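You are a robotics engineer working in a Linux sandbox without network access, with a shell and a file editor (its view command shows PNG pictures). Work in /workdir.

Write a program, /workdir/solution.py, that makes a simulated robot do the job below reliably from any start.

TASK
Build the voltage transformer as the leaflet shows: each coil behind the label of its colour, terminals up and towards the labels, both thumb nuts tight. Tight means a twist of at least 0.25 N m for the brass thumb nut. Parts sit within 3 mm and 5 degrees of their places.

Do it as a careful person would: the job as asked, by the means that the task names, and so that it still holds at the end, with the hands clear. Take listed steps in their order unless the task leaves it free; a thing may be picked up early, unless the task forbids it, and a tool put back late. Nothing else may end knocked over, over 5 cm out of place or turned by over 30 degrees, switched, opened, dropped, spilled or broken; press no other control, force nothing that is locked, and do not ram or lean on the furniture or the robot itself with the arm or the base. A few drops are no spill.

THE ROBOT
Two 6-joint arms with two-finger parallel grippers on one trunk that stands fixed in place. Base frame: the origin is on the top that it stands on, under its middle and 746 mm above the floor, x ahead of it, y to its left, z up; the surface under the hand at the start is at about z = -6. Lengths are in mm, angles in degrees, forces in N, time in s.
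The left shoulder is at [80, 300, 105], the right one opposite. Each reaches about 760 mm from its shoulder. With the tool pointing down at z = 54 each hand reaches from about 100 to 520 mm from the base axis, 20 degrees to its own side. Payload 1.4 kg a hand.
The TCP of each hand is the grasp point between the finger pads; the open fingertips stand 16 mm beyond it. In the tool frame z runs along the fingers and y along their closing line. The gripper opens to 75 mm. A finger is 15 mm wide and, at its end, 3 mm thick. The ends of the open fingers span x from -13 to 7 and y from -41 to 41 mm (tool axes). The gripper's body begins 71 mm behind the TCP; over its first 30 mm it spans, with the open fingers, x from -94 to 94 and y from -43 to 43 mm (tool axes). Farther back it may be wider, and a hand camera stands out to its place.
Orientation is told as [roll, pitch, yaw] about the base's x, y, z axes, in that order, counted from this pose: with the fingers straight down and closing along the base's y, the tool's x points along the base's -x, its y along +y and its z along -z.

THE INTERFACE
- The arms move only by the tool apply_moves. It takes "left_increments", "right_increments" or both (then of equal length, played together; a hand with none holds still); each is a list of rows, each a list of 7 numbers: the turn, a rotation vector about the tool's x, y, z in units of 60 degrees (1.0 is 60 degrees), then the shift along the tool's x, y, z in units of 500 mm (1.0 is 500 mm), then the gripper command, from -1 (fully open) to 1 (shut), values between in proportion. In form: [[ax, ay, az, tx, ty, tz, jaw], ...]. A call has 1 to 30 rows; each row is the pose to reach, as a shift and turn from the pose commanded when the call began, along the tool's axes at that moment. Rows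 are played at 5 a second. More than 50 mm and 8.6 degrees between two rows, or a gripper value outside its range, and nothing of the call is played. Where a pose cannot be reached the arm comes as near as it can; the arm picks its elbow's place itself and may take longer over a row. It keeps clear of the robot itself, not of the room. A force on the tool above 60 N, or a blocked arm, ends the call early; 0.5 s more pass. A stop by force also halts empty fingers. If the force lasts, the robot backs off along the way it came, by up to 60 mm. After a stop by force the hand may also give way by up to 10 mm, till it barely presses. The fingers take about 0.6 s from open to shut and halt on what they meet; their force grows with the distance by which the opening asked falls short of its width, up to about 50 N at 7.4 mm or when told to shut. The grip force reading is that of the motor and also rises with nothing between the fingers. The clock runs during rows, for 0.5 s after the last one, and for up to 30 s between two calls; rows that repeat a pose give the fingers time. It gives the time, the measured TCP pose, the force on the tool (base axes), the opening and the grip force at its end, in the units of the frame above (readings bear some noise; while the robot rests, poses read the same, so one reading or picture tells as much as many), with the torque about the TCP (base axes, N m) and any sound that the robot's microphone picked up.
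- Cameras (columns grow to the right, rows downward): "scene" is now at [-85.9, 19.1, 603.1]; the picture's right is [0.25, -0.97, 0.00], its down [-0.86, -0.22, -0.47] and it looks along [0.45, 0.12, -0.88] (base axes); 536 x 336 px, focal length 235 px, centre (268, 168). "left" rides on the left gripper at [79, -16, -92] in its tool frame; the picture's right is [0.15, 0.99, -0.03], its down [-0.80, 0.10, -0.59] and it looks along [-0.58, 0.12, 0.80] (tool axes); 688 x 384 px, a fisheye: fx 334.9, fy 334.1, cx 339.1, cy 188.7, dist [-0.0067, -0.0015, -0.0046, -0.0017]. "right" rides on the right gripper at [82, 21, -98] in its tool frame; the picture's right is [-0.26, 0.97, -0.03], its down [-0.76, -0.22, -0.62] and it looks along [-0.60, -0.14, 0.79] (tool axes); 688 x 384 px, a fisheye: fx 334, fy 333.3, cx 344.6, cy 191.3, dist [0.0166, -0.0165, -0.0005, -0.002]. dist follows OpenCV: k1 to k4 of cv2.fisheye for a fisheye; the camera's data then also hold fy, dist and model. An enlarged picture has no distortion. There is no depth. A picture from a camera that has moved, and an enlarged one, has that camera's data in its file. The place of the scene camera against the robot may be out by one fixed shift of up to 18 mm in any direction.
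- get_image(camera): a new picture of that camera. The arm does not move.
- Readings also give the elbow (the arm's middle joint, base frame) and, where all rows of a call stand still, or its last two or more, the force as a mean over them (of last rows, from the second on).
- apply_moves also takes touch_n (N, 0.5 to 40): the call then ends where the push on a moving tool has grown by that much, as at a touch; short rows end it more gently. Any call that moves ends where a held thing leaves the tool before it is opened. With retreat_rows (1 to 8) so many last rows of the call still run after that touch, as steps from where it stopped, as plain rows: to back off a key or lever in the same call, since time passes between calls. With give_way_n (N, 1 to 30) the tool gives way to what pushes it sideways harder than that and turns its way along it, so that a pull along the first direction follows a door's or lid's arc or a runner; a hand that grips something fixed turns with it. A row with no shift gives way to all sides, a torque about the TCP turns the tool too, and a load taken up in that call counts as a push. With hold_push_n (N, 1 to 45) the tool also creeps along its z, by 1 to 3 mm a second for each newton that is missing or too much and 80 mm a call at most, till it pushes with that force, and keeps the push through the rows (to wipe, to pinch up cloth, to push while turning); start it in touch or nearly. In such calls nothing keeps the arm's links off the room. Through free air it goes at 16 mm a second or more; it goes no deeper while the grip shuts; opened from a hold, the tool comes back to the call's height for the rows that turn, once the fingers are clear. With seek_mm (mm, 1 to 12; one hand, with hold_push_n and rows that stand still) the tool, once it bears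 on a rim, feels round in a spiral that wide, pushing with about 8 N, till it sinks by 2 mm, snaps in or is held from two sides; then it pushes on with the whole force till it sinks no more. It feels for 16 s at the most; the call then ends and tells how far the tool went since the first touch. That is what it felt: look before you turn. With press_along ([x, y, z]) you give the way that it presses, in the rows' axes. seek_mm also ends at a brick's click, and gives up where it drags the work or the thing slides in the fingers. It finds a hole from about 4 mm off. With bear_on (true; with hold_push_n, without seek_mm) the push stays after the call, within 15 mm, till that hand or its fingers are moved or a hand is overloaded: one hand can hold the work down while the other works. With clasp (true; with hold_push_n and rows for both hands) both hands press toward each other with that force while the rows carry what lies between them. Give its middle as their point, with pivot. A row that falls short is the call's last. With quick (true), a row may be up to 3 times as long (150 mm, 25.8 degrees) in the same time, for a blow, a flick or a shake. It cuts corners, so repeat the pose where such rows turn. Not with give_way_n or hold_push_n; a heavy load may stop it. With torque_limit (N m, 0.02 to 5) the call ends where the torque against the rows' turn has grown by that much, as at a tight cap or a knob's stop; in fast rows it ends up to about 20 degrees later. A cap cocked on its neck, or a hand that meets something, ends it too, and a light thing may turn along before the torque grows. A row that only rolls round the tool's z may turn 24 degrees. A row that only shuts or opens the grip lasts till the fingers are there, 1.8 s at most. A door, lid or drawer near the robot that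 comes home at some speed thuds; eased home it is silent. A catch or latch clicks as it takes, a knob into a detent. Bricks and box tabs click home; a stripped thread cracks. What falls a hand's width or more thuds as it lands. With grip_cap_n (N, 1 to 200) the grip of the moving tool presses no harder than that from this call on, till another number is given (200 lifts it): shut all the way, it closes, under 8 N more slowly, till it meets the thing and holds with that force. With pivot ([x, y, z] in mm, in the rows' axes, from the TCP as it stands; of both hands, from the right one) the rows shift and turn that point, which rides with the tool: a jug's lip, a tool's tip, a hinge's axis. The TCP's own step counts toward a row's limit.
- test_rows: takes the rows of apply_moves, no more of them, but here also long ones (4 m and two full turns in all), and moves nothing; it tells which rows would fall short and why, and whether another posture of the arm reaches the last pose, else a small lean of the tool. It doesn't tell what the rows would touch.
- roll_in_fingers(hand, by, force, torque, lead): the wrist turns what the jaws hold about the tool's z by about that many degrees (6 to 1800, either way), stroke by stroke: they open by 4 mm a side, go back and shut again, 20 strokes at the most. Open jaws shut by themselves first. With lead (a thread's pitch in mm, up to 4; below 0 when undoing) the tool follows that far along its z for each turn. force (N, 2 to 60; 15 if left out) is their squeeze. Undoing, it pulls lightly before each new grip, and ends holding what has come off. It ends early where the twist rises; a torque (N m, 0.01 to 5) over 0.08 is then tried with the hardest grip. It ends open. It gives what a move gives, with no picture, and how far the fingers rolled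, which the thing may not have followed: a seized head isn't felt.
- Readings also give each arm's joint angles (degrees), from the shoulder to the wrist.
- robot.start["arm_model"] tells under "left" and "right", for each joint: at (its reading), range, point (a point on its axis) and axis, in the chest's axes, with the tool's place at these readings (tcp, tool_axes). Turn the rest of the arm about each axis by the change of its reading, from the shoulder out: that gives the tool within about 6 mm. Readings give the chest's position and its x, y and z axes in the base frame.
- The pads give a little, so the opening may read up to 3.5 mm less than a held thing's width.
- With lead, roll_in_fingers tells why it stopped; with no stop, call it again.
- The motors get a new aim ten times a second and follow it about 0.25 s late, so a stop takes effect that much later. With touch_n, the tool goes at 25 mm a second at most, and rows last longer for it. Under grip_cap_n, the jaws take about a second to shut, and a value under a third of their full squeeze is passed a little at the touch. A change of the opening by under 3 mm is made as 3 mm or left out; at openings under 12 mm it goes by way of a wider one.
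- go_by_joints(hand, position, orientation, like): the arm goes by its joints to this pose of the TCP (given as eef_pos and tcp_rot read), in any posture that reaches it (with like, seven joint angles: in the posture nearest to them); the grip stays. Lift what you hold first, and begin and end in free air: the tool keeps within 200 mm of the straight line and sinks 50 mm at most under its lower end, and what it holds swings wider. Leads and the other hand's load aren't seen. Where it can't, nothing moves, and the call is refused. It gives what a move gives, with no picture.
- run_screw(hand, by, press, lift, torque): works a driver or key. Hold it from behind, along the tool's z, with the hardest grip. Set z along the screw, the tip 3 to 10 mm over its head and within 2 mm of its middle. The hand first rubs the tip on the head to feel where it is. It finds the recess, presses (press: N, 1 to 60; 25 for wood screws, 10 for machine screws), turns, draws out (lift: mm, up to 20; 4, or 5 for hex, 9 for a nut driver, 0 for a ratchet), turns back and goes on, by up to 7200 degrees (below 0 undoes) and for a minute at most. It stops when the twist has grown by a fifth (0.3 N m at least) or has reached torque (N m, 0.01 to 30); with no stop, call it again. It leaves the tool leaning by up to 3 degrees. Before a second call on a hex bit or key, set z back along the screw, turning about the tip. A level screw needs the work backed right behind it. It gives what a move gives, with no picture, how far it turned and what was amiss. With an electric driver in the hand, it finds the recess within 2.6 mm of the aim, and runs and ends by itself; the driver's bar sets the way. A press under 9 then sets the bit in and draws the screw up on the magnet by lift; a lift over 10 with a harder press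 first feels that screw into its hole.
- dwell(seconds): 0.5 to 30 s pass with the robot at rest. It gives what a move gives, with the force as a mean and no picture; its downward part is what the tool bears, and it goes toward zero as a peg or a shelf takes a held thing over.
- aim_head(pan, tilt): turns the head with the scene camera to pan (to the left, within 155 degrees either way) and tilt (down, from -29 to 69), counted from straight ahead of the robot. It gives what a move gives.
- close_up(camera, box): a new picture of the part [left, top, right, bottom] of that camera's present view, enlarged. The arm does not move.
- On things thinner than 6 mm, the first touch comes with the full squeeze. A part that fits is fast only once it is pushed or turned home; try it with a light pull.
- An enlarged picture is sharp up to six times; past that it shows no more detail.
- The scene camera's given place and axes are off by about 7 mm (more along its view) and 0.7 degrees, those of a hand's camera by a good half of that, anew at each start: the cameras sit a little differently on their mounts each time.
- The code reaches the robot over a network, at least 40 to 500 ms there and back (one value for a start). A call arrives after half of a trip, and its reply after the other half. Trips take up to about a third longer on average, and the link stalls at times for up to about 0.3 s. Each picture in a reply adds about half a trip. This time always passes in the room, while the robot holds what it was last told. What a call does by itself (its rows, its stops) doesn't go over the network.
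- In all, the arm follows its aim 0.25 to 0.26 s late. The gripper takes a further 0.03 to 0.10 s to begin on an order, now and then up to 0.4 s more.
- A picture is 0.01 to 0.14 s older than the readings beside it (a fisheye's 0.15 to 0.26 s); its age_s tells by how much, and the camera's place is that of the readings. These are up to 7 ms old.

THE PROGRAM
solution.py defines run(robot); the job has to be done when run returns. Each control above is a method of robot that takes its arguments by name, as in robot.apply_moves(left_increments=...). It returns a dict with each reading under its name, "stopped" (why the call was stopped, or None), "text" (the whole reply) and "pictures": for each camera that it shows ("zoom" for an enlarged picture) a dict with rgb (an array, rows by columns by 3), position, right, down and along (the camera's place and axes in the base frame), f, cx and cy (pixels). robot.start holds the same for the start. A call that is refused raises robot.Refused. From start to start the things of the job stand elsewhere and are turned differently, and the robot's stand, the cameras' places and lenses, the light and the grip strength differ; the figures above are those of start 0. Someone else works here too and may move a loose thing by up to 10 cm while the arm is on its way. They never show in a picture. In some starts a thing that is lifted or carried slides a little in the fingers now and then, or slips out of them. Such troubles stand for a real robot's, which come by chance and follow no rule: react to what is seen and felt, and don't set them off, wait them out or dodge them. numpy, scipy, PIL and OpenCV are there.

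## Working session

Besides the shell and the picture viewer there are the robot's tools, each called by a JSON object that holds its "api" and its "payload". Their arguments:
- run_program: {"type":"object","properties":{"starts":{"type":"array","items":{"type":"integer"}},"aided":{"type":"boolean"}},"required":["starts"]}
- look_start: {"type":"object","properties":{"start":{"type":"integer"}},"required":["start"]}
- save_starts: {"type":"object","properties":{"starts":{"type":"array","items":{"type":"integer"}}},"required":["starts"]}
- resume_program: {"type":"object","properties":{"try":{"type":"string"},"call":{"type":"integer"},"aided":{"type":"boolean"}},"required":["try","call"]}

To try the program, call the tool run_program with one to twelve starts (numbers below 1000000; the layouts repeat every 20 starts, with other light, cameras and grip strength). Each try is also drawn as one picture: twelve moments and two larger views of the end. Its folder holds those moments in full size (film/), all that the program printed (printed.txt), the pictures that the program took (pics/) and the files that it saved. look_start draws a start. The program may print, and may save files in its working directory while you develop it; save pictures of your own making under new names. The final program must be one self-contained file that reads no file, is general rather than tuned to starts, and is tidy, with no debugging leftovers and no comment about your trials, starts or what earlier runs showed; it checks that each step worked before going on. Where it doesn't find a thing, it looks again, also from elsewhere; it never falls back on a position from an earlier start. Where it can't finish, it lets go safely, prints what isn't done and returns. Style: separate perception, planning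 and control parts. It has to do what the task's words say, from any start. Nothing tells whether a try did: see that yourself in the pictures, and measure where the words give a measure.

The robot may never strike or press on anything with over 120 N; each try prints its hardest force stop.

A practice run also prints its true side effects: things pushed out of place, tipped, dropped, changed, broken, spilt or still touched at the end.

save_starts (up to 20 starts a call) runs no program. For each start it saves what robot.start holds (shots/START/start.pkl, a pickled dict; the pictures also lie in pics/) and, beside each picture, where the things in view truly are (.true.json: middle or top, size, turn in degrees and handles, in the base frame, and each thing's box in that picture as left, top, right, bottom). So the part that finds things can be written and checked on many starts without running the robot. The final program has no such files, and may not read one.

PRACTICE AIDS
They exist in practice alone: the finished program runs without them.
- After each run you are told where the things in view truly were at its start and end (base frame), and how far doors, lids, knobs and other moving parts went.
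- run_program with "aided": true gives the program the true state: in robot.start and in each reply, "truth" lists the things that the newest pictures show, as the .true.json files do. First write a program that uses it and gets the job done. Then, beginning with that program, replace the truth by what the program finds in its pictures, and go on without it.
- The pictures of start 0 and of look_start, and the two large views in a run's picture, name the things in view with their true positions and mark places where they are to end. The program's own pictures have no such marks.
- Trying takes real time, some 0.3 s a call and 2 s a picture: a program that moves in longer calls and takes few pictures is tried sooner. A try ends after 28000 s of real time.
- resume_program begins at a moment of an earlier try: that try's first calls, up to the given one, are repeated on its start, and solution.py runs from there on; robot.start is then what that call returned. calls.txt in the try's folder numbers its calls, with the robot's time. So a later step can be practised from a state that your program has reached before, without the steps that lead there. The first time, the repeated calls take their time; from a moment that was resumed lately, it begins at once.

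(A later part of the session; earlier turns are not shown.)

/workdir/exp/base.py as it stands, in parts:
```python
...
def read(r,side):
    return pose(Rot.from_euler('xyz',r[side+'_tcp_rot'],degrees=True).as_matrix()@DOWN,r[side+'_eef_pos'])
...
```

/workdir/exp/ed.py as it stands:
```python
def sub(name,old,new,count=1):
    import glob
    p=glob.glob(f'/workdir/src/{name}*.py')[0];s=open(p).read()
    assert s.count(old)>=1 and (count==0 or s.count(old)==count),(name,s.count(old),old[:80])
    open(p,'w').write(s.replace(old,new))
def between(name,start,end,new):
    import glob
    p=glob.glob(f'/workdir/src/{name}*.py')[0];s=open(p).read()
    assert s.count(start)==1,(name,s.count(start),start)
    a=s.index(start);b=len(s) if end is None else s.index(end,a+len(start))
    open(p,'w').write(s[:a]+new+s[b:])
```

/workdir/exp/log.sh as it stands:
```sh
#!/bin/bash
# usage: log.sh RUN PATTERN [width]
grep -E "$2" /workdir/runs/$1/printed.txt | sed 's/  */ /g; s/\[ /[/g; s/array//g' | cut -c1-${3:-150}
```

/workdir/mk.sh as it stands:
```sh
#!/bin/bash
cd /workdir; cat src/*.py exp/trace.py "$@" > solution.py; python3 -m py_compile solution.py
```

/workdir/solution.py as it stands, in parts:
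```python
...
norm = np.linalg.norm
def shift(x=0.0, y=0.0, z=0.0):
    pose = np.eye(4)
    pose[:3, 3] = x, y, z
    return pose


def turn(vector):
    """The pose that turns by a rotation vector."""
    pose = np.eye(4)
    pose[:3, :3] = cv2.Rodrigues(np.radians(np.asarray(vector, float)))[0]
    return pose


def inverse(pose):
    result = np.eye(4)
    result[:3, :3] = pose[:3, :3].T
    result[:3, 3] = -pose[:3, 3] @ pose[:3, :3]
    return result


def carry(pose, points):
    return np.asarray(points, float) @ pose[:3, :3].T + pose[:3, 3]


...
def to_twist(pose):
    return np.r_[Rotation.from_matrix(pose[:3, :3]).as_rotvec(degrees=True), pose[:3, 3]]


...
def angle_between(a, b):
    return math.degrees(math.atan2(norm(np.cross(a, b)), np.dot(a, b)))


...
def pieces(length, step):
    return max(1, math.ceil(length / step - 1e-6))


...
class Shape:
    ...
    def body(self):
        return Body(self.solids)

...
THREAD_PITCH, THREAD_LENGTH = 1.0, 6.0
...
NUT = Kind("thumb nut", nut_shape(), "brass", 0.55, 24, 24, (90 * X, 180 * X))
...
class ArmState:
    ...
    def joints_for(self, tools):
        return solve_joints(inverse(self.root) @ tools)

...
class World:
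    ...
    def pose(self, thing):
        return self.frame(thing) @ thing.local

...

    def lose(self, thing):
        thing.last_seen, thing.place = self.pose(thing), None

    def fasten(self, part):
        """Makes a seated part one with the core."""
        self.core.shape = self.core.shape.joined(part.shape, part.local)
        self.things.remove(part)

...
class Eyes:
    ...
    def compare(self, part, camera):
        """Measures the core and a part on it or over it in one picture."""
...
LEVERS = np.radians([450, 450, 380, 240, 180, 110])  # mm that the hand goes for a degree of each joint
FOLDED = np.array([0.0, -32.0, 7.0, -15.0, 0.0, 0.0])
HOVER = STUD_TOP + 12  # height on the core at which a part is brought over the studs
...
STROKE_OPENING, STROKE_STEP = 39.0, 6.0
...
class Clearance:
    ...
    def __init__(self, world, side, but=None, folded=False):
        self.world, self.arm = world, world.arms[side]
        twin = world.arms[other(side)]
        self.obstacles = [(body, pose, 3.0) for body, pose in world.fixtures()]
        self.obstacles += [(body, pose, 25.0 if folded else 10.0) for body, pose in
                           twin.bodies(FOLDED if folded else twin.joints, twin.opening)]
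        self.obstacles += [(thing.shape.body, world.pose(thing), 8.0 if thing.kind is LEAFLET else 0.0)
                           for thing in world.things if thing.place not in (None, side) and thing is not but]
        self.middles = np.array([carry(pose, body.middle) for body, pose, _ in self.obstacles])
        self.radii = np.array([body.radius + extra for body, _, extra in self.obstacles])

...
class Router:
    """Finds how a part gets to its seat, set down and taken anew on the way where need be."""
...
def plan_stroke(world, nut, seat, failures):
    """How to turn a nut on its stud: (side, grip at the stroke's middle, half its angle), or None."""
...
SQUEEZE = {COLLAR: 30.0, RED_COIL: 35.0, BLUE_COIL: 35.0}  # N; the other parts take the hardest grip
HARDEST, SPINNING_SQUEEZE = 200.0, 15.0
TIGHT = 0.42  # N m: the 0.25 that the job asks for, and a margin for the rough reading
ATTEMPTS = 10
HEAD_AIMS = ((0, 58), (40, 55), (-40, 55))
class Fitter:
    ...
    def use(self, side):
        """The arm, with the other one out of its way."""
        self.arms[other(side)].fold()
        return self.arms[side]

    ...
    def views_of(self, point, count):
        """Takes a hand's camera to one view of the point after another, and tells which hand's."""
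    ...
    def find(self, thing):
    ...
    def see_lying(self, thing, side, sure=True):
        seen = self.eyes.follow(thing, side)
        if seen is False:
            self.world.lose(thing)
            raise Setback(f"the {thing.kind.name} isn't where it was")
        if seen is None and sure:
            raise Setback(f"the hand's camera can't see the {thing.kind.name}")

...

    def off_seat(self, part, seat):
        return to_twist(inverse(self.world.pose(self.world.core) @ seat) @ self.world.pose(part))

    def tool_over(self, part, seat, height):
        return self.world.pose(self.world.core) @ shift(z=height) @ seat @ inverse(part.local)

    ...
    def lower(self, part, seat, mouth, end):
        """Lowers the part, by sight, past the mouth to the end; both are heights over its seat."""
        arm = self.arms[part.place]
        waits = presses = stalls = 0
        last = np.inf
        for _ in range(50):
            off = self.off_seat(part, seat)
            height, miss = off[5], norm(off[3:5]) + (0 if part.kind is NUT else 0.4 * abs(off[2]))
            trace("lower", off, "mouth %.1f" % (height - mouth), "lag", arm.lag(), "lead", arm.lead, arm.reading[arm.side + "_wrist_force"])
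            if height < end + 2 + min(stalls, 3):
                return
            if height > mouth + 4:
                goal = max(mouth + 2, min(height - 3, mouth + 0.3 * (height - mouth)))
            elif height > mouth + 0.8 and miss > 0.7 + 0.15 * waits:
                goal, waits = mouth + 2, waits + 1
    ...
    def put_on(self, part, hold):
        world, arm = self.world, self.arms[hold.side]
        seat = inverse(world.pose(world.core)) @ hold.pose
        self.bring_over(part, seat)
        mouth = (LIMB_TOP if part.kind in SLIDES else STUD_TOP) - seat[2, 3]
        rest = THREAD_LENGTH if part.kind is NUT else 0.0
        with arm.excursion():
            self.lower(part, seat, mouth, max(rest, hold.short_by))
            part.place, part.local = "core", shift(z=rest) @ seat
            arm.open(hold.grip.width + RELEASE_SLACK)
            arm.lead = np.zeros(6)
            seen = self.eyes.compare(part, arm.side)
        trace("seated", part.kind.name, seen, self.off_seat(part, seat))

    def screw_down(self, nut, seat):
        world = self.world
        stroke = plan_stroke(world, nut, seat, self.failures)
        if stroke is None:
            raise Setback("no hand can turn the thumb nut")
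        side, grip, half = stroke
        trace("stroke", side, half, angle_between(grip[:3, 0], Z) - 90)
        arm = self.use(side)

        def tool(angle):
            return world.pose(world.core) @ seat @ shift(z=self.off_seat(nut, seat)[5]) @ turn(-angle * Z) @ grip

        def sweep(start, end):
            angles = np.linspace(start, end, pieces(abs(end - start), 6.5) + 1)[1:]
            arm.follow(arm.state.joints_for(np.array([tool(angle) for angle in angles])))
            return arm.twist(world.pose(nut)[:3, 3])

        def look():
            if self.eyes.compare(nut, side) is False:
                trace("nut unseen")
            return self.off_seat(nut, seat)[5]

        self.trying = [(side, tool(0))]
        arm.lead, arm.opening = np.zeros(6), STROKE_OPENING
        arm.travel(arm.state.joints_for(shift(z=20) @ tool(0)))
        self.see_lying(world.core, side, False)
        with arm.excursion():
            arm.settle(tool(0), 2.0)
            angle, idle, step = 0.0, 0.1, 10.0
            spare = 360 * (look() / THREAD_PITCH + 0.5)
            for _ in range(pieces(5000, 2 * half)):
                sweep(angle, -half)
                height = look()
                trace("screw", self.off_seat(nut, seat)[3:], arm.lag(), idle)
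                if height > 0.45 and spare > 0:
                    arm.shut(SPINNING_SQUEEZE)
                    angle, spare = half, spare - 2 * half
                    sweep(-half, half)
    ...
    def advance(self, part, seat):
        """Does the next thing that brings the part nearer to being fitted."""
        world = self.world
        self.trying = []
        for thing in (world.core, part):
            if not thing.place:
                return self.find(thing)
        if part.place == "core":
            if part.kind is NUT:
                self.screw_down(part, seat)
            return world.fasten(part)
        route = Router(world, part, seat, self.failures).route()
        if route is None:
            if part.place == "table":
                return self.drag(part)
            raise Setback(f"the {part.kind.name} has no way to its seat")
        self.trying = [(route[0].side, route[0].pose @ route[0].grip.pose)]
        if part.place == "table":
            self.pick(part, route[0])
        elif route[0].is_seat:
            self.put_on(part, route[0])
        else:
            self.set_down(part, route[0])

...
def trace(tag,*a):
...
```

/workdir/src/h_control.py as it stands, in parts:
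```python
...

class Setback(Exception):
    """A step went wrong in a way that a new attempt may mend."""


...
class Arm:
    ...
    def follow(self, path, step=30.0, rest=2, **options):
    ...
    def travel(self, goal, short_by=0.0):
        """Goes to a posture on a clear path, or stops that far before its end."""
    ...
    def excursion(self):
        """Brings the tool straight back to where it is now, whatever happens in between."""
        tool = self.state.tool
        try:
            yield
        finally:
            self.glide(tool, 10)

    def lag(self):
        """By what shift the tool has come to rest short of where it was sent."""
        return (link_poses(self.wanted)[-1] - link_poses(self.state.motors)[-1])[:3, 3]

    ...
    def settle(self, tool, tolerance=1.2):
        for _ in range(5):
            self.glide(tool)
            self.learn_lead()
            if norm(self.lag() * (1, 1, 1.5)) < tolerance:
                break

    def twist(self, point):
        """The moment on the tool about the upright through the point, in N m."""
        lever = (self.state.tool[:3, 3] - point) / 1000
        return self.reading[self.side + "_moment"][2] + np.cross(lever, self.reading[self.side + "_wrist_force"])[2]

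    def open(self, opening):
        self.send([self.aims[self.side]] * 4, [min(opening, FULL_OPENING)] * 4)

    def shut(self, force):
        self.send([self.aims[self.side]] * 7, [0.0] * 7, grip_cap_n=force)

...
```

```bash
cd /workdir && python3 - <<'E'
exec(open('exp/ed.py').read())
sub('g_','FOLDED = np.array([0.0, -32.0, 7.0, -15.0, 0.0, 0.0])','FOLDED = np.array([0.0, -32.0, -6.0, -20.0, 0.0, 0.0])')
sub('g_','25.0 if folded else 10.0','18.0 if folded else 10.0')
sub('e_','''    def lose(self, thing):''','''    def off_seat(self, part, seat):
        """The twist from a seat on the core to the part."""
        return to_twist(inverse(self.pose(self.core) @ seat) @ self.pose(part))

    def lose(self, thing):''')
sub('h_','''class Setback(Exception):''','''HARDEST, SPINNING_SQUEEZE = 200.0, 15.0  # N
TIGHT = 0.42  # N m: the 0.25 that the job asks for, and a margin for the rough reading


class Setback(Exception):''')
open('src/h_control.py','a').write('''

class Wrench:
    """A hand that turns a thumb nut on its stud. Angles count clockwise from a stroke's middle."""

    def __init__(self, arm, nut, seat, grip, half_stroke):
        self.arm, self.world, self.nut, self.seat = arm, arm.world, nut, seat
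        self.grip, self.half_stroke = grip, half_stroke
        self.angle, self.step = 0.0, 10.0
        self.idle_twist = 0.1  # what the turning hand reads with nothing in it

    @property
    def height(self):
        return self.world.off_seat(self.nut, self.seat)[5]

    def tool(self, angle):
        return self.world.pose(self.world.core) @ self.seat @ shift(z=self.height) @ turn(-angle * Z) @ self.grip

    def sweep(self, end):
        """Turns the hand to that angle and gives the twist that it reads there."""
        angles = np.linspace(self.angle, end, pieces(abs(end - self.angle), 6.5) + 1)[1:]
        self.angle = end
        self.arm.follow(self.arm.state.joints_for(np.array([self.tool(angle) for angle in angles])))
        return self.arm.twist(self.world.pose(self.nut)[:3, 3])

    @contextlib.contextmanager
    def gripping(self, force):
        self.arm.shut(force)
        try:
            yield
        finally:
            self.arm.open(STROKE_OPENING)

    def spin(self):
        """A stroke with a grip so light that it slips once the nut is down."""
        with self.gripping(SPINNING_SQUEEZE):
            self.sweep(self.half_stroke)
        self.nut.local = shift(z=-THREAD_PITCH * self.half_stroke / 180) @ self.nut.local

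    def tighten(self):
        """A stroke in small steps with the hardest grip; tells whether the nut is tight."""
        twists = [0.0]
        with self.gripping(HARDEST):
            while self.angle < self.half_stroke and np.mean(twists[-2:]) < self.idle_twist + TIGHT + 0.05:
                twists.append(self.sweep(min(self.half_stroke, self.angle + self.step)))
                if twists[-1] > self.idle_twist + 0.12:
                    self.step = 3.0
        trace("twists", np.array(twists))
        if twists[-1] < self.idle_twist + TIGHT:
            return False
        end = self.angle
        self.idle_twist = np.mean([self.sweep(end - back) for back in (9, 6, 3, 0)][2:])
        trace("idle", self.idle_twist)
        return np.mean(twists[-2:]) > self.idle_twist + TIGHT
''')
sub('i_','''HARDEST, SPINNING_SQUEEZE = 200.0, 15.0
TIGHT = 0.42  # N m: the 0.25 that the job asks for, and a margin for the rough reading
''','')
sub('i_','''    def off_seat(self, part, seat):
        return to_twist(inverse(self.world.pose(self.world.core) @ seat) @ self.world.pose(part))

''','')
sub('i_','off = self.off_seat(part, seat)','off = self.world.off_seat(part, seat)')
between('i_','''            seen = self.eyes.compare(part, arm.side)''','''        route = Router(''','''            seen = self.eyes.compare(part, arm.side)
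        if not seen:
            self.see_on_core(part, arm.side)
        trace("seated", part.kind.name, seen, world.off_seat(part, seat))

    def see_on_core(self, part, side):
        top = carry(self.world.pose(part), (part.shape.body.high + 2) * Z)
        for camera in itertools.chain([side, "scene"], self.views_of(top, 3)):
            if self.eyes.compare(part, camera):
                return
        self.world.lose(part)
        raise Setback(f"the {part.kind.name} isn't on its seat")

    def screw_down(self, nut, seat):
        stroke = plan_stroke(self.world, nut, seat, self.failures)
        if stroke is None:
            raise Setback("no hand can turn the thumb nut")
        side, grip, half_stroke = stroke
        trace("stroke", side, half_stroke, angle_between(grip[:3, 0], Z) - 90)
        arm = self.use(side)
        wrench = Wrench(arm, nut, seat, grip, half_stroke)
        self.trying = [(side, wrench.tool(0))]
        arm.lead, arm.opening = np.zeros(6), STROKE_OPENING
        arm.travel(arm.state.joints_for(shift(z=20) @ wrench.tool(0)))
        self.see_lying(self.world.core, side, False)
        with arm.excursion():
            arm.settle(wrench.tool(0), 2.0)
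            self.eyes.compare(nut, side)
            free_turn = 360 * (wrench.height / THREAD_PITCH + 0.5)
            for turned in np.arange(0, free_turn + 1500, 2 * half_stroke):
                wrench.sweep(-half_stroke)
                self.eyes.compare(nut, side)
                trace("screw", self.world.off_seat(nut, seat)[3:], arm.lag())
                if wrench.height > 0.45 and turned < free_turn:
                    wrench.spin()
                elif wrench.tighten() and wrench.height < 2:
                    wrench.sweep(0)
                    return
        raise Setback("the thumb nut doesn't get tight")

    def is_seated(self, part, seat):
        if part.place != "core":
            return False
        off = inverse(seat) @ part.local
        highest = 2.5 + (THREAD_LENGTH if part.kind is NUT else 0)
        return norm(off[:2, 3]) < 2.5 and -2.5 < off[2, 3] < highest and angle_between(off[:3, 2], Z) < 5

    def advance(self, part, seat):
        """Does the next thing that brings the part nearer to being fitted."""
        world = self.world
        self.trying = []
        for thing in (world.core, part):
            if not thing.place:
                return self.find(thing)
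        if self.is_seated(part, seat):
            if part.kind is NUT:
                self.screw_down(part, seat)
            return world.fasten(part)
        if part.place == "core":
            raise RuntimeError("on core, not seated")
''')
E
./mk.sh; wc -l solution.py
```

```text
2234 solution.py
```

{"api": "run_program", "payload": {"starts": [1,4,6,7,31,0], "aided": true}}

```text
start 1: the program ran to its end; ended at 3374 s after 2223 calls; force stops 0; side effects: none; picture: runs/020_start1/film.png
truly, at the start (base frame, mm): transformer core middle [180.0, -166.0, 67.0], turned 85.0 degrees; pressboard collar middle [283.0, 148.0, -4.0], turned -67.0 degrees; red coil middle [430.0, 58.0, 23.0], turned -110.0 degrees; pressboard collar middle [382.0, -49.0, -4.0], turned 175.0 degrees; blue coil middle [424.0, -181.0, 23.0], turned 110.0 degrees; iron yoke middle [91.0, -67.0, 5.0], turned 97.0 degrees; clamp bar middle [540.0, -415.0, -4.0], turned -34.0 degrees; brass thumb nut middle [413.0, 225.0, -2.0], turned -115.0 degrees; brass thumb nut middle [290.0, -372.0, -2.0], turned 41.0 degrees; transformer leaflet middle [590.0, -112.0, 124.0], turned -88.0 degrees
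truly, at the end (base frame, mm): transformer core middle [180.0, -166.0, 67.0], turned 85.0 degrees; pressboard collar middle [177.0, -200.0, 35.0], turned -5.0 degrees; red coil middle [177.0, -201.0, 71.0], turned 85.0 degrees; pressboard collar middle [183.0, -130.0, 35.0], turned 84.0 degrees; blue coil middle [183.0, -131.0, 71.0], turned 85.0 degrees; iron yoke middle [180.0, -165.0, 107.0], turned 86.0 degrees; clamp bar middle [180.0, -165.0, 124.0], turned 86.0 degrees; brass thumb nut middle [183.0, -131.0, 135.0], turned -164.0 degrees; brass thumb nut middle [177.0, -200.0, 135.0], turned 74.0 degrees
                                                                                                                                                                                                                                                                                                                                                                                                                                                                                                                                                                                                                                                                                                                                                                                                                                                                                                                                                                                                                                                                                                                                                                                                                                                                                                                                                                                                                                                                                                                                                                                                                                                                                                                                                                                                                                                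                                                                                                                                                                                                                                                                                                                                                                                                                                                                                                                                                                                                                                                                                                                                                  .

start 4: the program ran to its end; ended at 1580 s after 1024 calls; force stops 0; side effects: none; picture: runs/020_start4/film.png
truly, at the start (base frame, mm): transformer core middle [206.0, 213.0, 71.0], turned 74.0 degrees; pressboard collar middle [393.0, -173.0, 0.0], turned -73.0 degrees; red coil middle [390.0, 243.0, 27.0], turned 165.0 degrees; pressboard collar middle [267.0, -115.0, 0.0], turned 31.0 degrees; blue coil middle [454.0, -29.0, 27.0], turned -98.0 degrees; iron yoke middle [364.0, 94.0, 9.0], turned 44.0 degrees; clamp bar middle [141.0, -186.0, 0.0], turned -57.0 degrees; brass thumb nut middle [330.0, 486.0, 2.0], turned 75.0 degrees; brass thumb nut middle [422.0, 85.0, 2.0], turned 132.0 degrees; transformer leaflet middle [618.0, 54.0, 129.0], turned -100.0 degrees
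truly, at the end (base frame, mm): transformer core middle [206.0, 213.0, 71.0], turned 74.0 degrees; pressboard collar middle [197.0, 180.0, 39.0], turned -16.0 degrees; red coil middle [196.0, 179.0, 75.0], turned 74.0 degrees; pressboard collar middle [216.0, 247.0, 39.0], turned 74.0 degrees; blue coil middle [216.0, 247.0, 75.0], turned 74.0 degrees; iron yoke middle [206.0, 213.0, 111.0], turned 74.0 degrees; clamp bar middle [207.0, 213.0, 128.0], turned -106.0 degrees; brass thumb nut middle [216.0, 247.0, 139.0], turned -51.0 degrees; brass thumb nut middle [197.0, 180.0, 139.0], turned 141.0 degrees
                                                                                                                                                                                                                                                                                                                                                                                                                                                                                                                                                                                                                                                                                                                                                                                                                                                                                                                                                                                                                                                                                                                                                                                                                                                                                                                                                                                                                                                                                                                                                                                                                                                                                                                                                                                                                                                      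                                                                                                                                                                                                                                                                                                                                                                                                                                                                                                                                                                                                                                                                                                                                            .

start 6: the program ran to its end; ended at 1332 s after 692 calls; force stops 0; side effects: none; picture: runs/020_start6/film.png
truly, at the start (base frame, mm): transformer core middle [215.0, 43.0, 70.0], turned 2.0 degrees; pressboard collar middle [170.0, 185.0, 0.0], turned 156.0 degrees; red coil middle [320.0, 159.0, 26.0], turned -118.0 degrees; pressboard collar middle [391.0, 38.0, 0.0], turned -158.0 degrees; blue coil middle [329.0, -185.0, 26.0], turned -91.0 degrees; iron yoke middle [418.0, 290.0, 8.0], turned 67.0 degrees; clamp bar middle [223.0, -265.0, 0.0], turned 122.0 degrees; brass thumb nut middle [222.0, 271.0, 2.0], turned 139.0 degrees; brass thumb nut middle [292.0, -375.0, 2.0], turned -21.0 degrees; transformer leaflet middle [607.0, 103.0, 128.0], turned -90.0 degrees
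truly, at the end (base frame, mm): transformer core middle [215.0, 45.0, 70.0], turned 1.0 degrees; pressboard collar middle [180.0, 43.0, 39.0], turned -89.0 degrees; red coil middle [181.0, 44.0, 74.0], turned 1.0 degrees; pressboard collar middle [250.0, 46.0, 39.0], turned -178.0 degrees; blue coil middle [250.0, 45.0, 74.0], turned 1.0 degrees; iron yoke middle [215.0, 45.0, 110.0], turned 1.0 degrees; clamp bar middle [216.0, 45.0, 128.0], turned -179.0 degrees; brass thumb nut middle [250.0, 45.0, 139.0], turned 24.0 degrees; brass thumb nut middle [180.0, 44.0, 139.0], turned 1.0 degrees
                                                                                                                                                                                                                                                                                                                                                                                                                                                                                                                                                                                                                                                                                                                                                                                                                                                                                                                                                                                                                                                                                                                                                                                                                                                                                                                                                                                                                                                                                                                                                                                                                                                                                                                                                                                                                                                                    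                                                                                                                                                                                                                                                                                                                                                                                                                                                                                                                                                                                                                                                                                                                              .

start 7: the program ran to its end; ended at 1334 s after 737 calls; force stops 0; side effects: none; picture: runs/020_start7/film.png
truly, at the start (base frame, mm): transformer core middle [150.0, 91.0, 71.0], turned 85.0 degrees; pressboard collar middle [342.0, 169.0, 1.0], turned -12.0 degrees; red coil middle [299.0, 268.0, 27.0], turned 174.0 degrees; pressboard collar middle [287.0, -270.0, 1.0], turned -47.0 degrees; blue coil middle [349.0, 60.0, 27.0], turned -75.0 degrees; iron yoke middle [320.0, 360.0, 9.0], turned -4.0 degrees; clamp bar middle [337.0, -90.0, 1.0], turned -82.0 degrees; brass thumb nut middle [277.0, 441.0, 3.0], turned 110.0 degrees; brass thumb nut middle [300.0, -203.0, 3.0], turned -67.0 degrees; transformer leaflet middle [553.0, 135.0, 129.0], turned -91.0 degrees
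truly, at the end (base frame, mm): transformer core middle [150.0, 91.0, 71.0], turned 85.0 degrees; pressboard collar middle [146.0, 56.0, 40.0], turned -5.0 degrees; red coil middle [147.0, 55.0, 75.0], turned 85.0 degrees; pressboard collar middle [153.0, 125.0, 40.0], turned -95.0 degrees; blue coil middle [152.0, 126.0, 75.0], turned 85.0 degrees; iron yoke middle [149.0, 91.0, 111.0], turned -94.0 degrees; clamp bar middle [150.0, 91.0, 129.0], turned -95.0 degrees; brass thumb nut middle [153.0, 125.0, 140.0], turned 23.0 degrees; brass thumb nut middle [147.0, 56.0, 140.0], turned -119.0 degrees; transformer leaflet middle [553.0, 135.0, 129.0], turned -91.0 degrees
                                                                                                                                                                                                                                                                                                                                                                                                                                                                                                                                                                                                                                                                                                                                                                                                                                                                                                                                                                                                                                                                                                                                                                                                                                                                                                                                                                                                                                                                                                                                                                                                                                                                                                                                                                                    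                                                                                                                                                                                                                                                                                                                                                                                                                                                                                                                                                                                                                                                                                                                                                                                                              .

start 31: the program ran to its end; ended at 1247 s after 744 calls; force stops 0; side effects: none; picture: runs/020_start31/film.png
truly, at the start (base frame, mm): transformer core middle [204.0, 51.0, 65.0], turned 87.0 degrees; pressboard collar middle [454.0, 409.0, -5.0], turned -152.0 degrees; red coil middle [336.0, 148.0, 21.0], turned 51.0 degrees; pressboard collar middle [153.0, -134.0, -5.0], turned -65.0 degrees; blue coil middle [371.0, -184.0, 21.0], turned -138.0 degrees; iron yoke middle [465.0, 133.0, 3.0], turned 60.0 degrees; clamp bar middle [229.0, -395.0, -5.0], turned 147.0 degrees; brass thumb nut middle [303.0, 284.0, -3.0], turned -5.0 degrees; brass thumb nut middle [371.0, -254.0, -3.0], turned -30.0 degrees; transformer leaflet middle [602.0, -15.0, 123.0], turned -94.0 degrees
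truly, at the end (base frame, mm): transformer core middle [204.0, 51.0, 65.0], turned 87.0 degrees; pressboard collar middle [202.0, 15.0, 34.0], turned -93.0 degrees; red coil middle [202.0, 15.0, 69.0], turned 87.0 degrees; pressboard collar middle [205.0, 85.0, 34.0], turned -3.0 degrees; blue coil middle [206.0, 86.0, 69.0], turned 87.0 degrees; iron yoke middle [204.0, 51.0, 105.0], turned -93.0 degrees; clamp bar middle [204.0, 50.0, 123.0], turned -93.0 degrees; brass thumb nut middle [202.0, 16.0, 134.0], turned -27.0 degrees; brass thumb nut middle [206.0, 86.0, 134.0], turned -36.0 degrees
                                                                                                                                                                                                                                                                                                                                                                                                                                                                                                                                                                                                                                                                                                                                                                                                                                                                                                                                                                                                                                                                                                                                                                                                                                                                                                                                                                                                                                                                                                                                                                                                                                                                                                                                                                                                                                                               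                                                                                                                                                                                                                                                                                                                                                                                                                                                                                                                                                                                                                                                                                                                                   .

start 0: the program ran to its end; ended at 1170 s after 679 calls; force stops 0; side effects: none; picture: runs/020_start0/film.png
truly, at the start (base frame, mm): transformer core middle [281.0, 62.0, 69.0], turned 142.0 degrees; pressboard collar middle [575.0, 327.0, -1.0], turned -91.0 degrees; red coil middle [143.0, -97.0, 25.0], turned -111.0 degrees; pressboard collar middle [87.0, 101.0, -1.0], turned -153.0 degrees; blue coil middle [454.0, 105.0, 25.0], turned -15.0 degrees; iron yoke middle [441.0, 237.0, 7.0], turned -80.0 degrees; clamp bar middle [-2.0, 163.0, -1.0], turned -172.0 degrees; brass thumb nut middle [330.0, 165.0, 1.0], turned 63.0 degrees; brass thumb nut middle [55.0, -106.0, 1.0], turned 36.0 degrees; transformer leaflet middle [482.0, -98.0, 127.0], turned -141.0 degrees
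truly, at the end (base frame, mm): transformer core middle [281.0, 62.0, 69.0], turned 142.0 degrees; pressboard collar middle [254.0, 84.0, 38.0], turned -128.0 degrees; red coil middle [308.0, 41.0, 73.0], turned 141.0 degrees; pressboard collar middle [309.0, 40.0, 38.0], turned -38.0 degrees; blue coil middle [254.0, 84.0, 73.0], turned 142.0 degrees; iron yoke middle [281.0, 63.0, 109.0], turned -38.0 degrees; clamp bar middle [281.0, 63.0, 127.0], turned -39.0 degrees; brass thumb nut middle [308.0, 41.0, 138.0], turned 22.0 degrees; brass thumb nut middle [253.0, 84.0, 138.0], turned 51.0 degrees; transformer leaflet middle [482.0, -98.0, 127.0], turned -141.0 degrees
                                                                                                                                                                                                                                                                                                                                                                                                                                                                                                                                                                                                                                                                                                                                                                                                                                                                                                                                                                                                                                                                                                                                                                                                                                                                                                                                                                                                                                                                                                                                                                                                                                                                                                                                                                                   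                                                                                                                                                                                                                                                                                                                                                                                                                                                                                                                                                                                                                                                                                                                                                                                                               .
```

```bash
cd /workdir; for s in 1 4 6 7 31 0; do echo "== $s"; exp/log.sh 020_start$s "Setback|SLIP|stopped|stroke|twists|idle|EXC" 170 | head -40; done
```

```text
== 1
Setback: the fingers missed the collar
Setback: the hand's camera can't see the core
Setback: the yoke doesn't go on
Setback: the yoke doesn't go on
Setback: the yoke doesn't go on
Setback: the clamp bar doesn't go on
Setback: the clamp bar doesn't go on
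Setback: the clamp bar doesn't go on
Setback: the clamp bar doesn't go on
1751s stroke right 72.0 12.0
1954s twists [0. 0.05 0.07 0.1 0.08 0.07 0.08 0.08 0.1 0.09 0.11 0.06 0.11 0.09 0.08 0.08]
1971s twists [0. 0.06 0.07 0.1 0.11 0.08 0.09 0.1 0.11 0.12 0.08 0.09 0.12 0.08 0.06 0.04]
1989s twists [0. 0.07 0.04 0.12 0.09 0.08 0.09 0.08 0.12 0.12 0.1 0.11 0.12 0.11 0.09 0.12]
2006s twists [0. 0.07 0.05 0.07 0.09 0.1 0.1 0.07 0.1 0.06 0.1 0.09 0.08 0.08 0.13 0.09]
2022s twists [0. 0.04 0.05 0.08 0.05 0.07 0.11 0.1 0.07 0.08 0.09 0.07 0.09 0.1 0.05 0.05]
2038s twists [0. 0.09 0.07 0.06 0.13 0.13 0.07 0.07 0.08 0.11 0.1 0.07 0.09 0.13 0.11 0.09]
2055s twists [0. 0.11 0.1 0.07 0.07 0.11 0.06 0.11 0.08 0.11 0.08 0.06 0.13 0.12 0.13 0.06]
2073s twists [0. 0.08 0.04 0.04 0.07 0.11 0.07 0.11 0.08 0.09 0.1 0.06 0.08 0.07 0.13 0.11]
2090s twists [0. 0.04 0.08 0.05 0.08 0.06 0.04 0.1 0.12 0.12 0.06 0.13 0.16 0.08 0.09 0.1 ]
2107s twists [0. 0.05 0.09 0.09 0.07 0.08 0.11 0.1 0.07 0.14 0.06 0.09 0.08 0.13 0.12 0.07]
2125s twists [0. 0.07 0.1 0.07 0.06 0.07 0.1 0.12 0.1 0.12 0.08 0.06 0.07 0.1 0.1 0.07]
Setback: the thumb nut doesn't get tight
2131s stroke right 72.0 24.000000000000014
2315s twists [0. 0.08 0.06 0.03 0.03 0.04 0.04 0.06 0.09 0.03 0.11 0.13 0.1 0.08 0.05 0.07]
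2332s twists [0. 0.03 0.06 0.06 0.09 0.07 0.06 0.08 0.12 0.09 0.11 0.05 0.04 0.08 0.05 0.1 ]
2350s twists [0. 0.06 0.04 0.06 0.1 0.09 0.06 0.04 0.09 0.07 0.09 0.08 0.11 0.07 0.05 0.08]
2368s twists [0. 0.04 0.08 0.09 0.05 0.05 0.05 0.1 0.07 0.1 0.1 0.11 0.05 0.12 0.06 0.03]
2386s twists [0. 0.07 0.1 0.05 0.08 0.05 0.06 0.09 0.13 0.09 0.07 0.1 0.08 0.09 0.06 0.05]
2403s twists [0. 0.05 0.11 0.08 0.09 0.05 0.09 0.08 0.11 0.12 0.06 0.06 0.07 0.04 0.06 0.08]
2421s twists [0. 0.05 0.06 0.06 0.09 0.06 0.09 0.09 0.09 0.1 0.14 0.11 0.11 0.09 0.09 0.08]
2437s twists [0. 0.05 0.1 0.05 0.07 0.05 0.09 0.11 0.06 0.06 0.08 0.07 0.06 0.07 0.08 0.05]
2454s twists [0. 0.08 0.05 0.08 0.09 0.05 0.05 0.07 0.09 0.1 0.09 0.1 0.05 0.05 0.1 0.07]
2472s twists [0. 0.03 0.08 0.06 0.05 0.1 0.04 0.04 0.07 0.07 0.09 0.09 0.08 0.09 0.1 0.09]
2491s twists [0. 0.07 0.07 0.03 0.07 0.06 0.08 0.09 0.08 0.05 0.11 0.05 0.08 0.09 0.06 0.07]
Setback: the thumb nut doesn't get tight
2496s stroke left 60.0 36.0
3027s twists [0. 0.16 0.1 0.14 0.13 0.11 0.16 0.1 0.16 0.24 0.06 0.09 0.24 0.21 0.26 0.31 0.3 0.33 0.35 0.47]
3080s stopped time_s: 2959.4
Setback: stopped in row 3 (left hand): the held thing left the tool; the commanded pose is now the measured one
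3088s stroke right 72.0 12.0
== 4
537s stroke right 36.0 30.000000000000014
1127s twists [0. 0.11 0.12 0.13 0.12 0.12 0.1 0.1 0.09]
1169s twists [0. 0.11 0.11 0.12 0.13 0.13 0.1 0.15 0.15]
1227s twists [0. 0.14 0.15 0.12 0.22 0.26 0.25 0.29 0.34 0.35 0.06 0.09 0.24 0.37 0.38 0.4 ]
1281s twists [0. 0.34 0.4 0.53 0.56 0.51 0.06 0.11 0.14 0.25 0.34 0.43 0.44 0.49 0.54 0.64]
1284s idle 0.09457971906868673
Setback: the thumb nut doesn't go on
1664s stroke left 30.0 12.0
2223s twists [0. 0.1 0.06 0.1 0.07 0.11 0.06]
2255s twists [0. 0.09 0.09 0.11 0.1 0.1 0.09]
2284s twists [0. 0.12 0.08 0.09 0.14 0.1 0.1 ]
2315s twists [0. 0.1 0.12 0.09 0.09 0.07 0.11]
2352s twists [0. 0.1 0.13 0.11 0.1 0.1 0.1 ]
2382s twists [0. 0.09 0.11 0.07 0.11 0.08 0.09]
2422s twists [0. 0.1 0.12 0.12 0.19 0.32 0.36 0.41 0.47 0.43]
2451s twists [0. 0.4 0.53 0.58 0.61]
2453s idle 0.04553110689859226
== 6
618s stroke left 72.0 30.000000000000014
1073s twists [0. 0.13 0.13 0.1 0.11 0.12 0.07 0.15 0.13 0.1 0.11 0.12 0.13 0.12 0.12 0.12]
1152s twists [0. 0.09 0.15 0.13 0.13 0.04 0.08 0.09 0.12 0.11 0.19 0.12 0.17 0.11 0.18 0.18]
1202s twists [0. 0.21 0.3 0.4 0.44 0.45 0.54 0.58 0.51 0.62 0.74]
1205s idle 0.12596955382826347
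1263s stroke left 66.0 18.000000000000014
1706s twists [0. 0.11 0.11 0.06 0.08 0.15 0.12 0.12 0.11 0.14 0.08 0.1 0.08 0.15 0.1 ]
1770s twists [0. 0.1 0.08 0.08 0.09 0.1 0.12 0.14 0.13 0.13 0.16 0.06 0.12 0.09 0.1 ]
1834s twists [0. 0.1 0.12 0.1 0.11 0.12 0.23 0.28 0.35 0.32 0.43 0.48 0.58 0.51 0.64]
1837s idle 0.07507322849659001
== 7
357s stopped time_s: 330.5
357s SLIP blue coil [366.19 36.42 37.49]
Setback: the blue coil slipped out of the fingers
635s stroke left 78.0 6.000000000000014
1077s twists [0. 0.06 0.08 0.08 0.05 0.08 0.11 0.03 0.13 0.08 0.14 0.08 0.05 0.1 0.07 0.07 0.06]
1137s twists [0. 0.11 0.12 0.08 0.12 0.15 0.18 0.29 0.36 0.4 0.51 0.5 0.56 0.6 ]
1140s idle 0.08801491756868304
Setback: the fingers missed the thumb nut
1234s stroke left 66.0 12.0
1649s twists [0. 0.12 0.12 0.13 0.12 0.11 0.15 0.13 0.13 0.14 0.14 0.13 0.12 0.11 0.12]
1710s twists [0. 0.09 0.11 0.14 0.11 0.11 0.1 0.09 0.1 0.11 0.11 0.09 0.11 0.07 0.16]
1775s twists [0. 0.13 0.12 0.12 0.14 0.1 0.13 0.08 0.13 0.19 0.31 0.3 0.38 0.49 0.52 0.59 0.62]
1779s idle 0.08961132588294099
== 31
247s stopped time_s: 207.4
247s SLIP red coil [344.69 152.83 40.41]
Setback: the red coil slipped out of the fingers
631s stroke left 72.0 18.000000000000014
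1106s twists [0. 0.1 0.14 0.11 0.12 0.09 0.09 0.12 0.11 0.1 0.14 0.12 0.11 0.13 0.12 0.11]
1197s twists [0. 0.15 0.1 0.12 0.11 0.09 0.14 0.13 0.11 0.07 0.09 0.14 0.16 0.28 0.28 0.29 0.36 0.38 0.42]
1230s twists [0. 0.04 0.25 0.5 0.53 0.53 0.62]
1233s idle 0.10511485444095829
1293s stroke left 72.0 18.0
1729s twists [0. 0.15 0.16 0.11 0.16 0.09 0.1 0.09 0.11 0.09 0.12 0.1 0.13 0.11 0.11 0.11]
1802s twists [0. 0.09 0.1 0.13 0.15 0.1 0.09 0.1 0.11 0.09 0.07 0.14 0.12 0.07 0.12 0.15]
1878s twists [0. 0.11 0.12 0.11 0.13 0.09 0.15 0.15 0.08 0.12 0.11 0.09 0.12 0.09 0.18 0.25]
1931s twists [0. -0.06 0.14 0.23 0.3 0.32 0.32 0.44 0.48 0.54 0.59 0.61]
1934s idle 0.07969391035019478
== 0
602s stroke left 72.0 18.000000000000014
1083s twists [0. 0.24 0.34 0.35 0.33 0.46 0.45 0.54 0.57 0.65]
1086s idle 0.07256613896576028
1110s stopped time_s: 813.1
1110s SLIP thumb nut [50.44 -103.41 24.66]
Setback: the thumb nut slipped out of the fingers
1223s stroke left 84.0 6.000000000000014
1663s twists [0. 0.14 0.32 0.3 0.27 0.19 0.16 0.07 0.17 0.38 0.4 0.45 0.5 0.57 0.59]
1666s idle 0.041907002068221816
```

View /workdir/runs/020_start0/film.png

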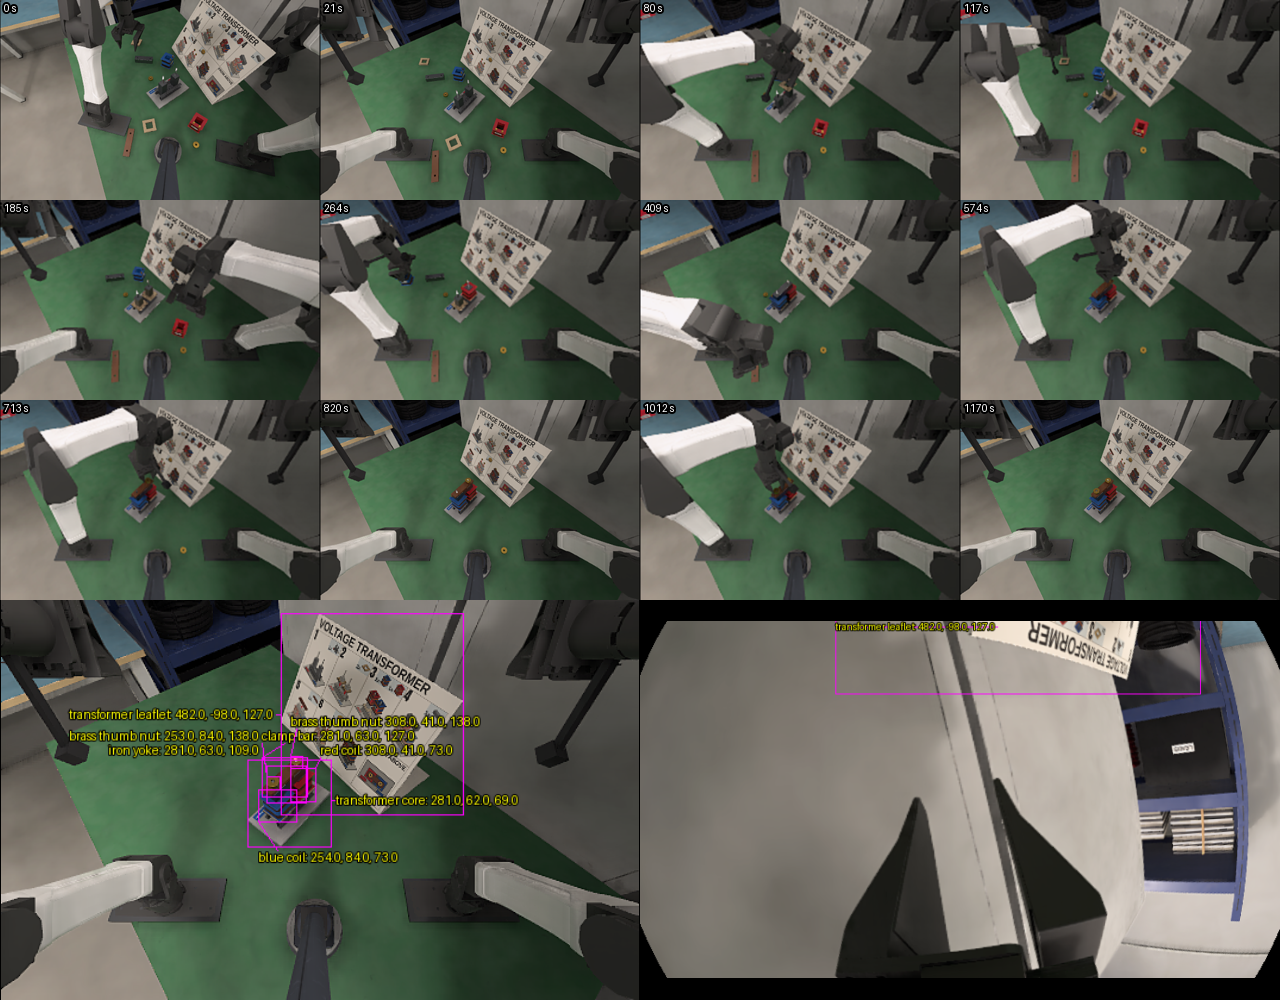

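```bash
cd /workdir && exp/log.sh 020_start1 "Setback|stroke|idle|EXC|route|width|seated" 190; exp/log.sh 020_start1 "." 150 | sed -n '/identify/!p' | grep -B1 -A0 "miss" | sed -n 14,34p
```

```text
53s route collar 2.0 76 [('left', ([376., -46.]), 42, 0.5, 0), ('left', ([177., -127.]), 42, 1.5, 12)]
65s width 0.0 9.5
Setback: the fingers missed the collar
86s route collar 2.5 92 [('left', ([426., -46.]), 42, 1.0, 0), ('left', ([177., -129.]), 42, 1.5, 12)]
98s width 53.1 25.9
102s route collar 1.2 1 [('left', ([177., -129.]), 42, 1.2, 12)]
160s seated collar True [0.07 -0.09 -0.12 0.78 -0.27 0.05]
168s route collar 3.3 57 [('right', ([277., 150.]), 30, 0.3, 0), ('right', ([171., -199.]), 30, 3.1, 23)]
183s width 53.1 31.0
188s route collar 2.9 2 [('right', ([171., -199.]), 30, 2.9, 23)]
236s seated collar True [-0.84 -0.06 -1.28 -0.68 -0.13 1.1 ]
243s route blue coil 0.9 3 [('left', ([419., -179.]), 42, 0.4, 0), ('left', ([177., -129.]), 42, 0.5, 0)]
255s width 55.8 30.4
259s route blue coil 0.1 1 [('left', ([177., -129.]), 44, 0.1, 0)]
336s seated blue coil True [-0. -0.26 0.61 -0.01 -0.39 0.09]
342s route red coil 1.6 134 [('left', ([424., 61.]), 18, 0.2, 0), ('left', ([220., 60.]), 18, 0.1, 0), ('left', ([220., 60.]), 36, 0.3, 0), ('left', ([171., -198.]), 36, 0.9, 0)]
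354s width 55.8 31.0
359s route red coil 1.3 79 [('left', ([220., 60.]), 18, 0.1, 0), ('left', ([220., 60.]), 36, 0.3, 0), ('left', ([171., -198.]), 36, 0.9, 0)]
376s route red coil 1.2 5 [('left', ([219., 61.]), 36, 0.3, 0), ('left', ([171., -198.]), 36, 0.9, 0)]
387s width 55.8 31.2
391s route red coil 0.7 1 [('left', ([170., -198.]), 36, 0.7, 0)]
Setback: the hand's camera can't see the core
407s route red coil 2.3 1 [('left', ([170., -199.]), 36, 2.3, 0)]
460s seated red coil True [-0.01 -0.14 -0.51 -0.02 -0.03 -0.12]
465s route yoke 2.4 28 [('right', ([84., -65.]), 12, 0.8, 0), ('right', ([173., -164.]), 12, 1.6, 0)]
476s width 27.9 52.2
481s route yoke 1.9 1 [('right', ([173., -163.]), 11, 1.9, 0)]
Setback: the yoke doesn't go on
617s route yoke 3.4 1 [('right', ([173., -163.]), 12, 3.4, 0)]
Setback: the yoke doesn't go on
768s route yoke 4.9 1 [('right', ([173., -163.]), 12, 4.9, 0)]
Setback: the yoke doesn't go on
916s route yoke 1.2 77 [('right', ([160., 20.]), 12, 0.1, 0), ('left', ([160., 20.]), 30, 0.3, 0), ('left', ([173., -163.]), 30, 0.8, 0)]
936s route yoke 1.1 5 [('left', ([161., 22.]), 30, 0.3, 0), ('left', ([173., -163.]), 30, 0.8, 0)]
950s width 27.9 52.2
955s route yoke 0.8 1 [('left', ([174., -163.]), 30, 0.8, 0)]
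1000s seated yoke True [-0.01 0.05 0.34 -0.71 -0.46 0.05]
1007s route clamp bar 2.4 17 [('right', ([535., -411.]), 18, 0.4, 0), ('right', ([174., -163.]), 18, 2.0, 0)]
1021s width 24.9 52.2
1027s route clamp bar 1.9 1 [('right', ([174., -163.]), 18, 1.9, 0)]
Setback: the clamp bar doesn't go on
1179s route clamp bar 3.4 1 [('right', ([174., -163.]), 18, 3.4, 0)]
Setback: the clamp bar doesn't go on
1319s route clamp bar 4.9 1 [('right', ([174., -163.]), 18, 4.9, 0)]
Setback: the clamp bar doesn't go on
1469s route clamp bar 6.4 7 [('right', ([174., -163.]), 18, 6.4, 0)]
Setback: the clamp bar doesn't go on
1618s route clamp bar 2.0 83 [('right', ([160., 20.]), 18, 0.1, 0), ('left', ([160., 20.]), 30, 0.3, 0), ('left', ([174., -163.]), 30, 1.7, 0)]
1636s route clamp bar 1.9 8 [('left', ([160., 23.]), 30, 0.3, 0), ('left', ([174., -163.]), 30, 1.7, 0)]
1649s width 24.9 51.9
1653s route clamp bar 1.7 1 [('left', ([174., -163.]), 30, 1.7, 0)]
1691s seated clamp bar True [0.08 0.03 0.26 -0.65 0.52 0.2 ]
1697s route thumb nut 1.8 118 [('left', ([406., 229.]), 30, 0.3, 0), ('left', ([177., -128.]), 30, 1.6, 0)]
1708s width 23.1 52.4
1713s route thumb nut 1.6 8 [('left', ([177., -128.]), 30, 1.6, 0)]
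1751s seated thumb nut True [0.12 -0.09 0. -0.1 0.13 6.38]
1751s stroke right 72.0 12.0
Setback: the thumb nut doesn't get tight
2131s stroke right 72.0 24.000000000000014
Setback: the thumb nut doesn't get tight
2496s stroke left 60.0 36.0
left_grip_width: 0.0
Setback: stopped in row 3 (left hand): the held thing left the tool; the commanded pose is now the measured one
3088s stroke right 72.0 12.0
3112s idle 0.0637396212238232
3118s route thumb nut 2.0 102 [('right', ([285., -369.]), 24, 0.2, 0), ('right', ([171., -198.]), 24, 1.8, 0)]
3128s width 23.4 51.8
3134s route thumb nut 1.9 7 [('right', ([171., -198.]), 24, 1.9, 0)]
3179s seated thumb nut True [-0.07 -0.24 -0. 0.08 0.11 6.32]
3179s stroke right 54.0 18.000000000000014
3666s idle 0.07349182070235746
 miss [-0.23 0.08 0.03 0.07 -0.48 -0.76] chi 0
 [13] follow red coil left sup 0.85 n 244 col 0.71 d [-1.62 -0.43 0.3 7.71 12.07 -0.58]
 miss [-1.62 -0.43 0.3 7.71 12.07 -0.58] chi 4
 [14] follow thumb nut left sup 0.93 n 107 col 0.92 d [0.05 -0.27 0.04 -0.45 0.01 0.62]
 miss [0.05 -0.27 0.04 -0.45 0.01 0.62] chi 1
 miss [0.48 -0.13 -0.19 6.4 1.62 -4.59] chi 3
 [15] follow blue coil right sup 0.92 n 247 col 0.85 d [-0.31 1.32 1.51 -7.04 3.38 -1.02]
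 miss [-0.31 1.32 1.51 -7.04 3.38 -1.02] chi 1
 [16] follow red coil left sup 0.99 n 208 col 0.65 d [0.31 -0.23 0.16 0.9 3.91 4.41]
 miss [0.31 -0.23 0.16 0.9 3.91 4.41] chi 1
 [17] follow blue coil left sup 0.98 n 243 col 0.72 d [0.07 -0.08 -0.04 0.24 0.78 -0.89]
 miss [0.07 -0.08 -0.04 0.24 0.78 -0.89] chi 1
 [18] follow core left sup 0.84 n 373 col 0.57 d [-0.03 -0.47 0.17 0.61 -2.27 -1.15]
 miss [-0.03 -0.47 0.17 0.61 -2.27 -1.15] chi 2
 [19] follow blue coil left sup 0.99 n 246 col 0.72 d [0.01 -0.11 -0.02 0.46 1.66 -0.31]
 miss [0.01 -0.11 -0.02 0.46 1.66 -0.31] chi 1
 [20] follow red coil right sup 0.95 n 248 col 0.70 d [-0.12 0.24 0.85 -6.6 -4.81 2.74]
 miss [-0.12 0.24 0.85 -6.6 -4.81 2.74] chi 2
 [21] follow collar right sup 0.98 n 192 col 0.84 d [0.18 -0.04 0.05 0.84 -0.99 1.89]
 miss [0.18 -0.04 0.05 0.84 -0.99 1.89] chi 3
 [22] follow blue coil right sup 0.99 n 192 col 0.85 d [-0.36 -0.17 -0.01 0.4 -3.04 1.78]
```

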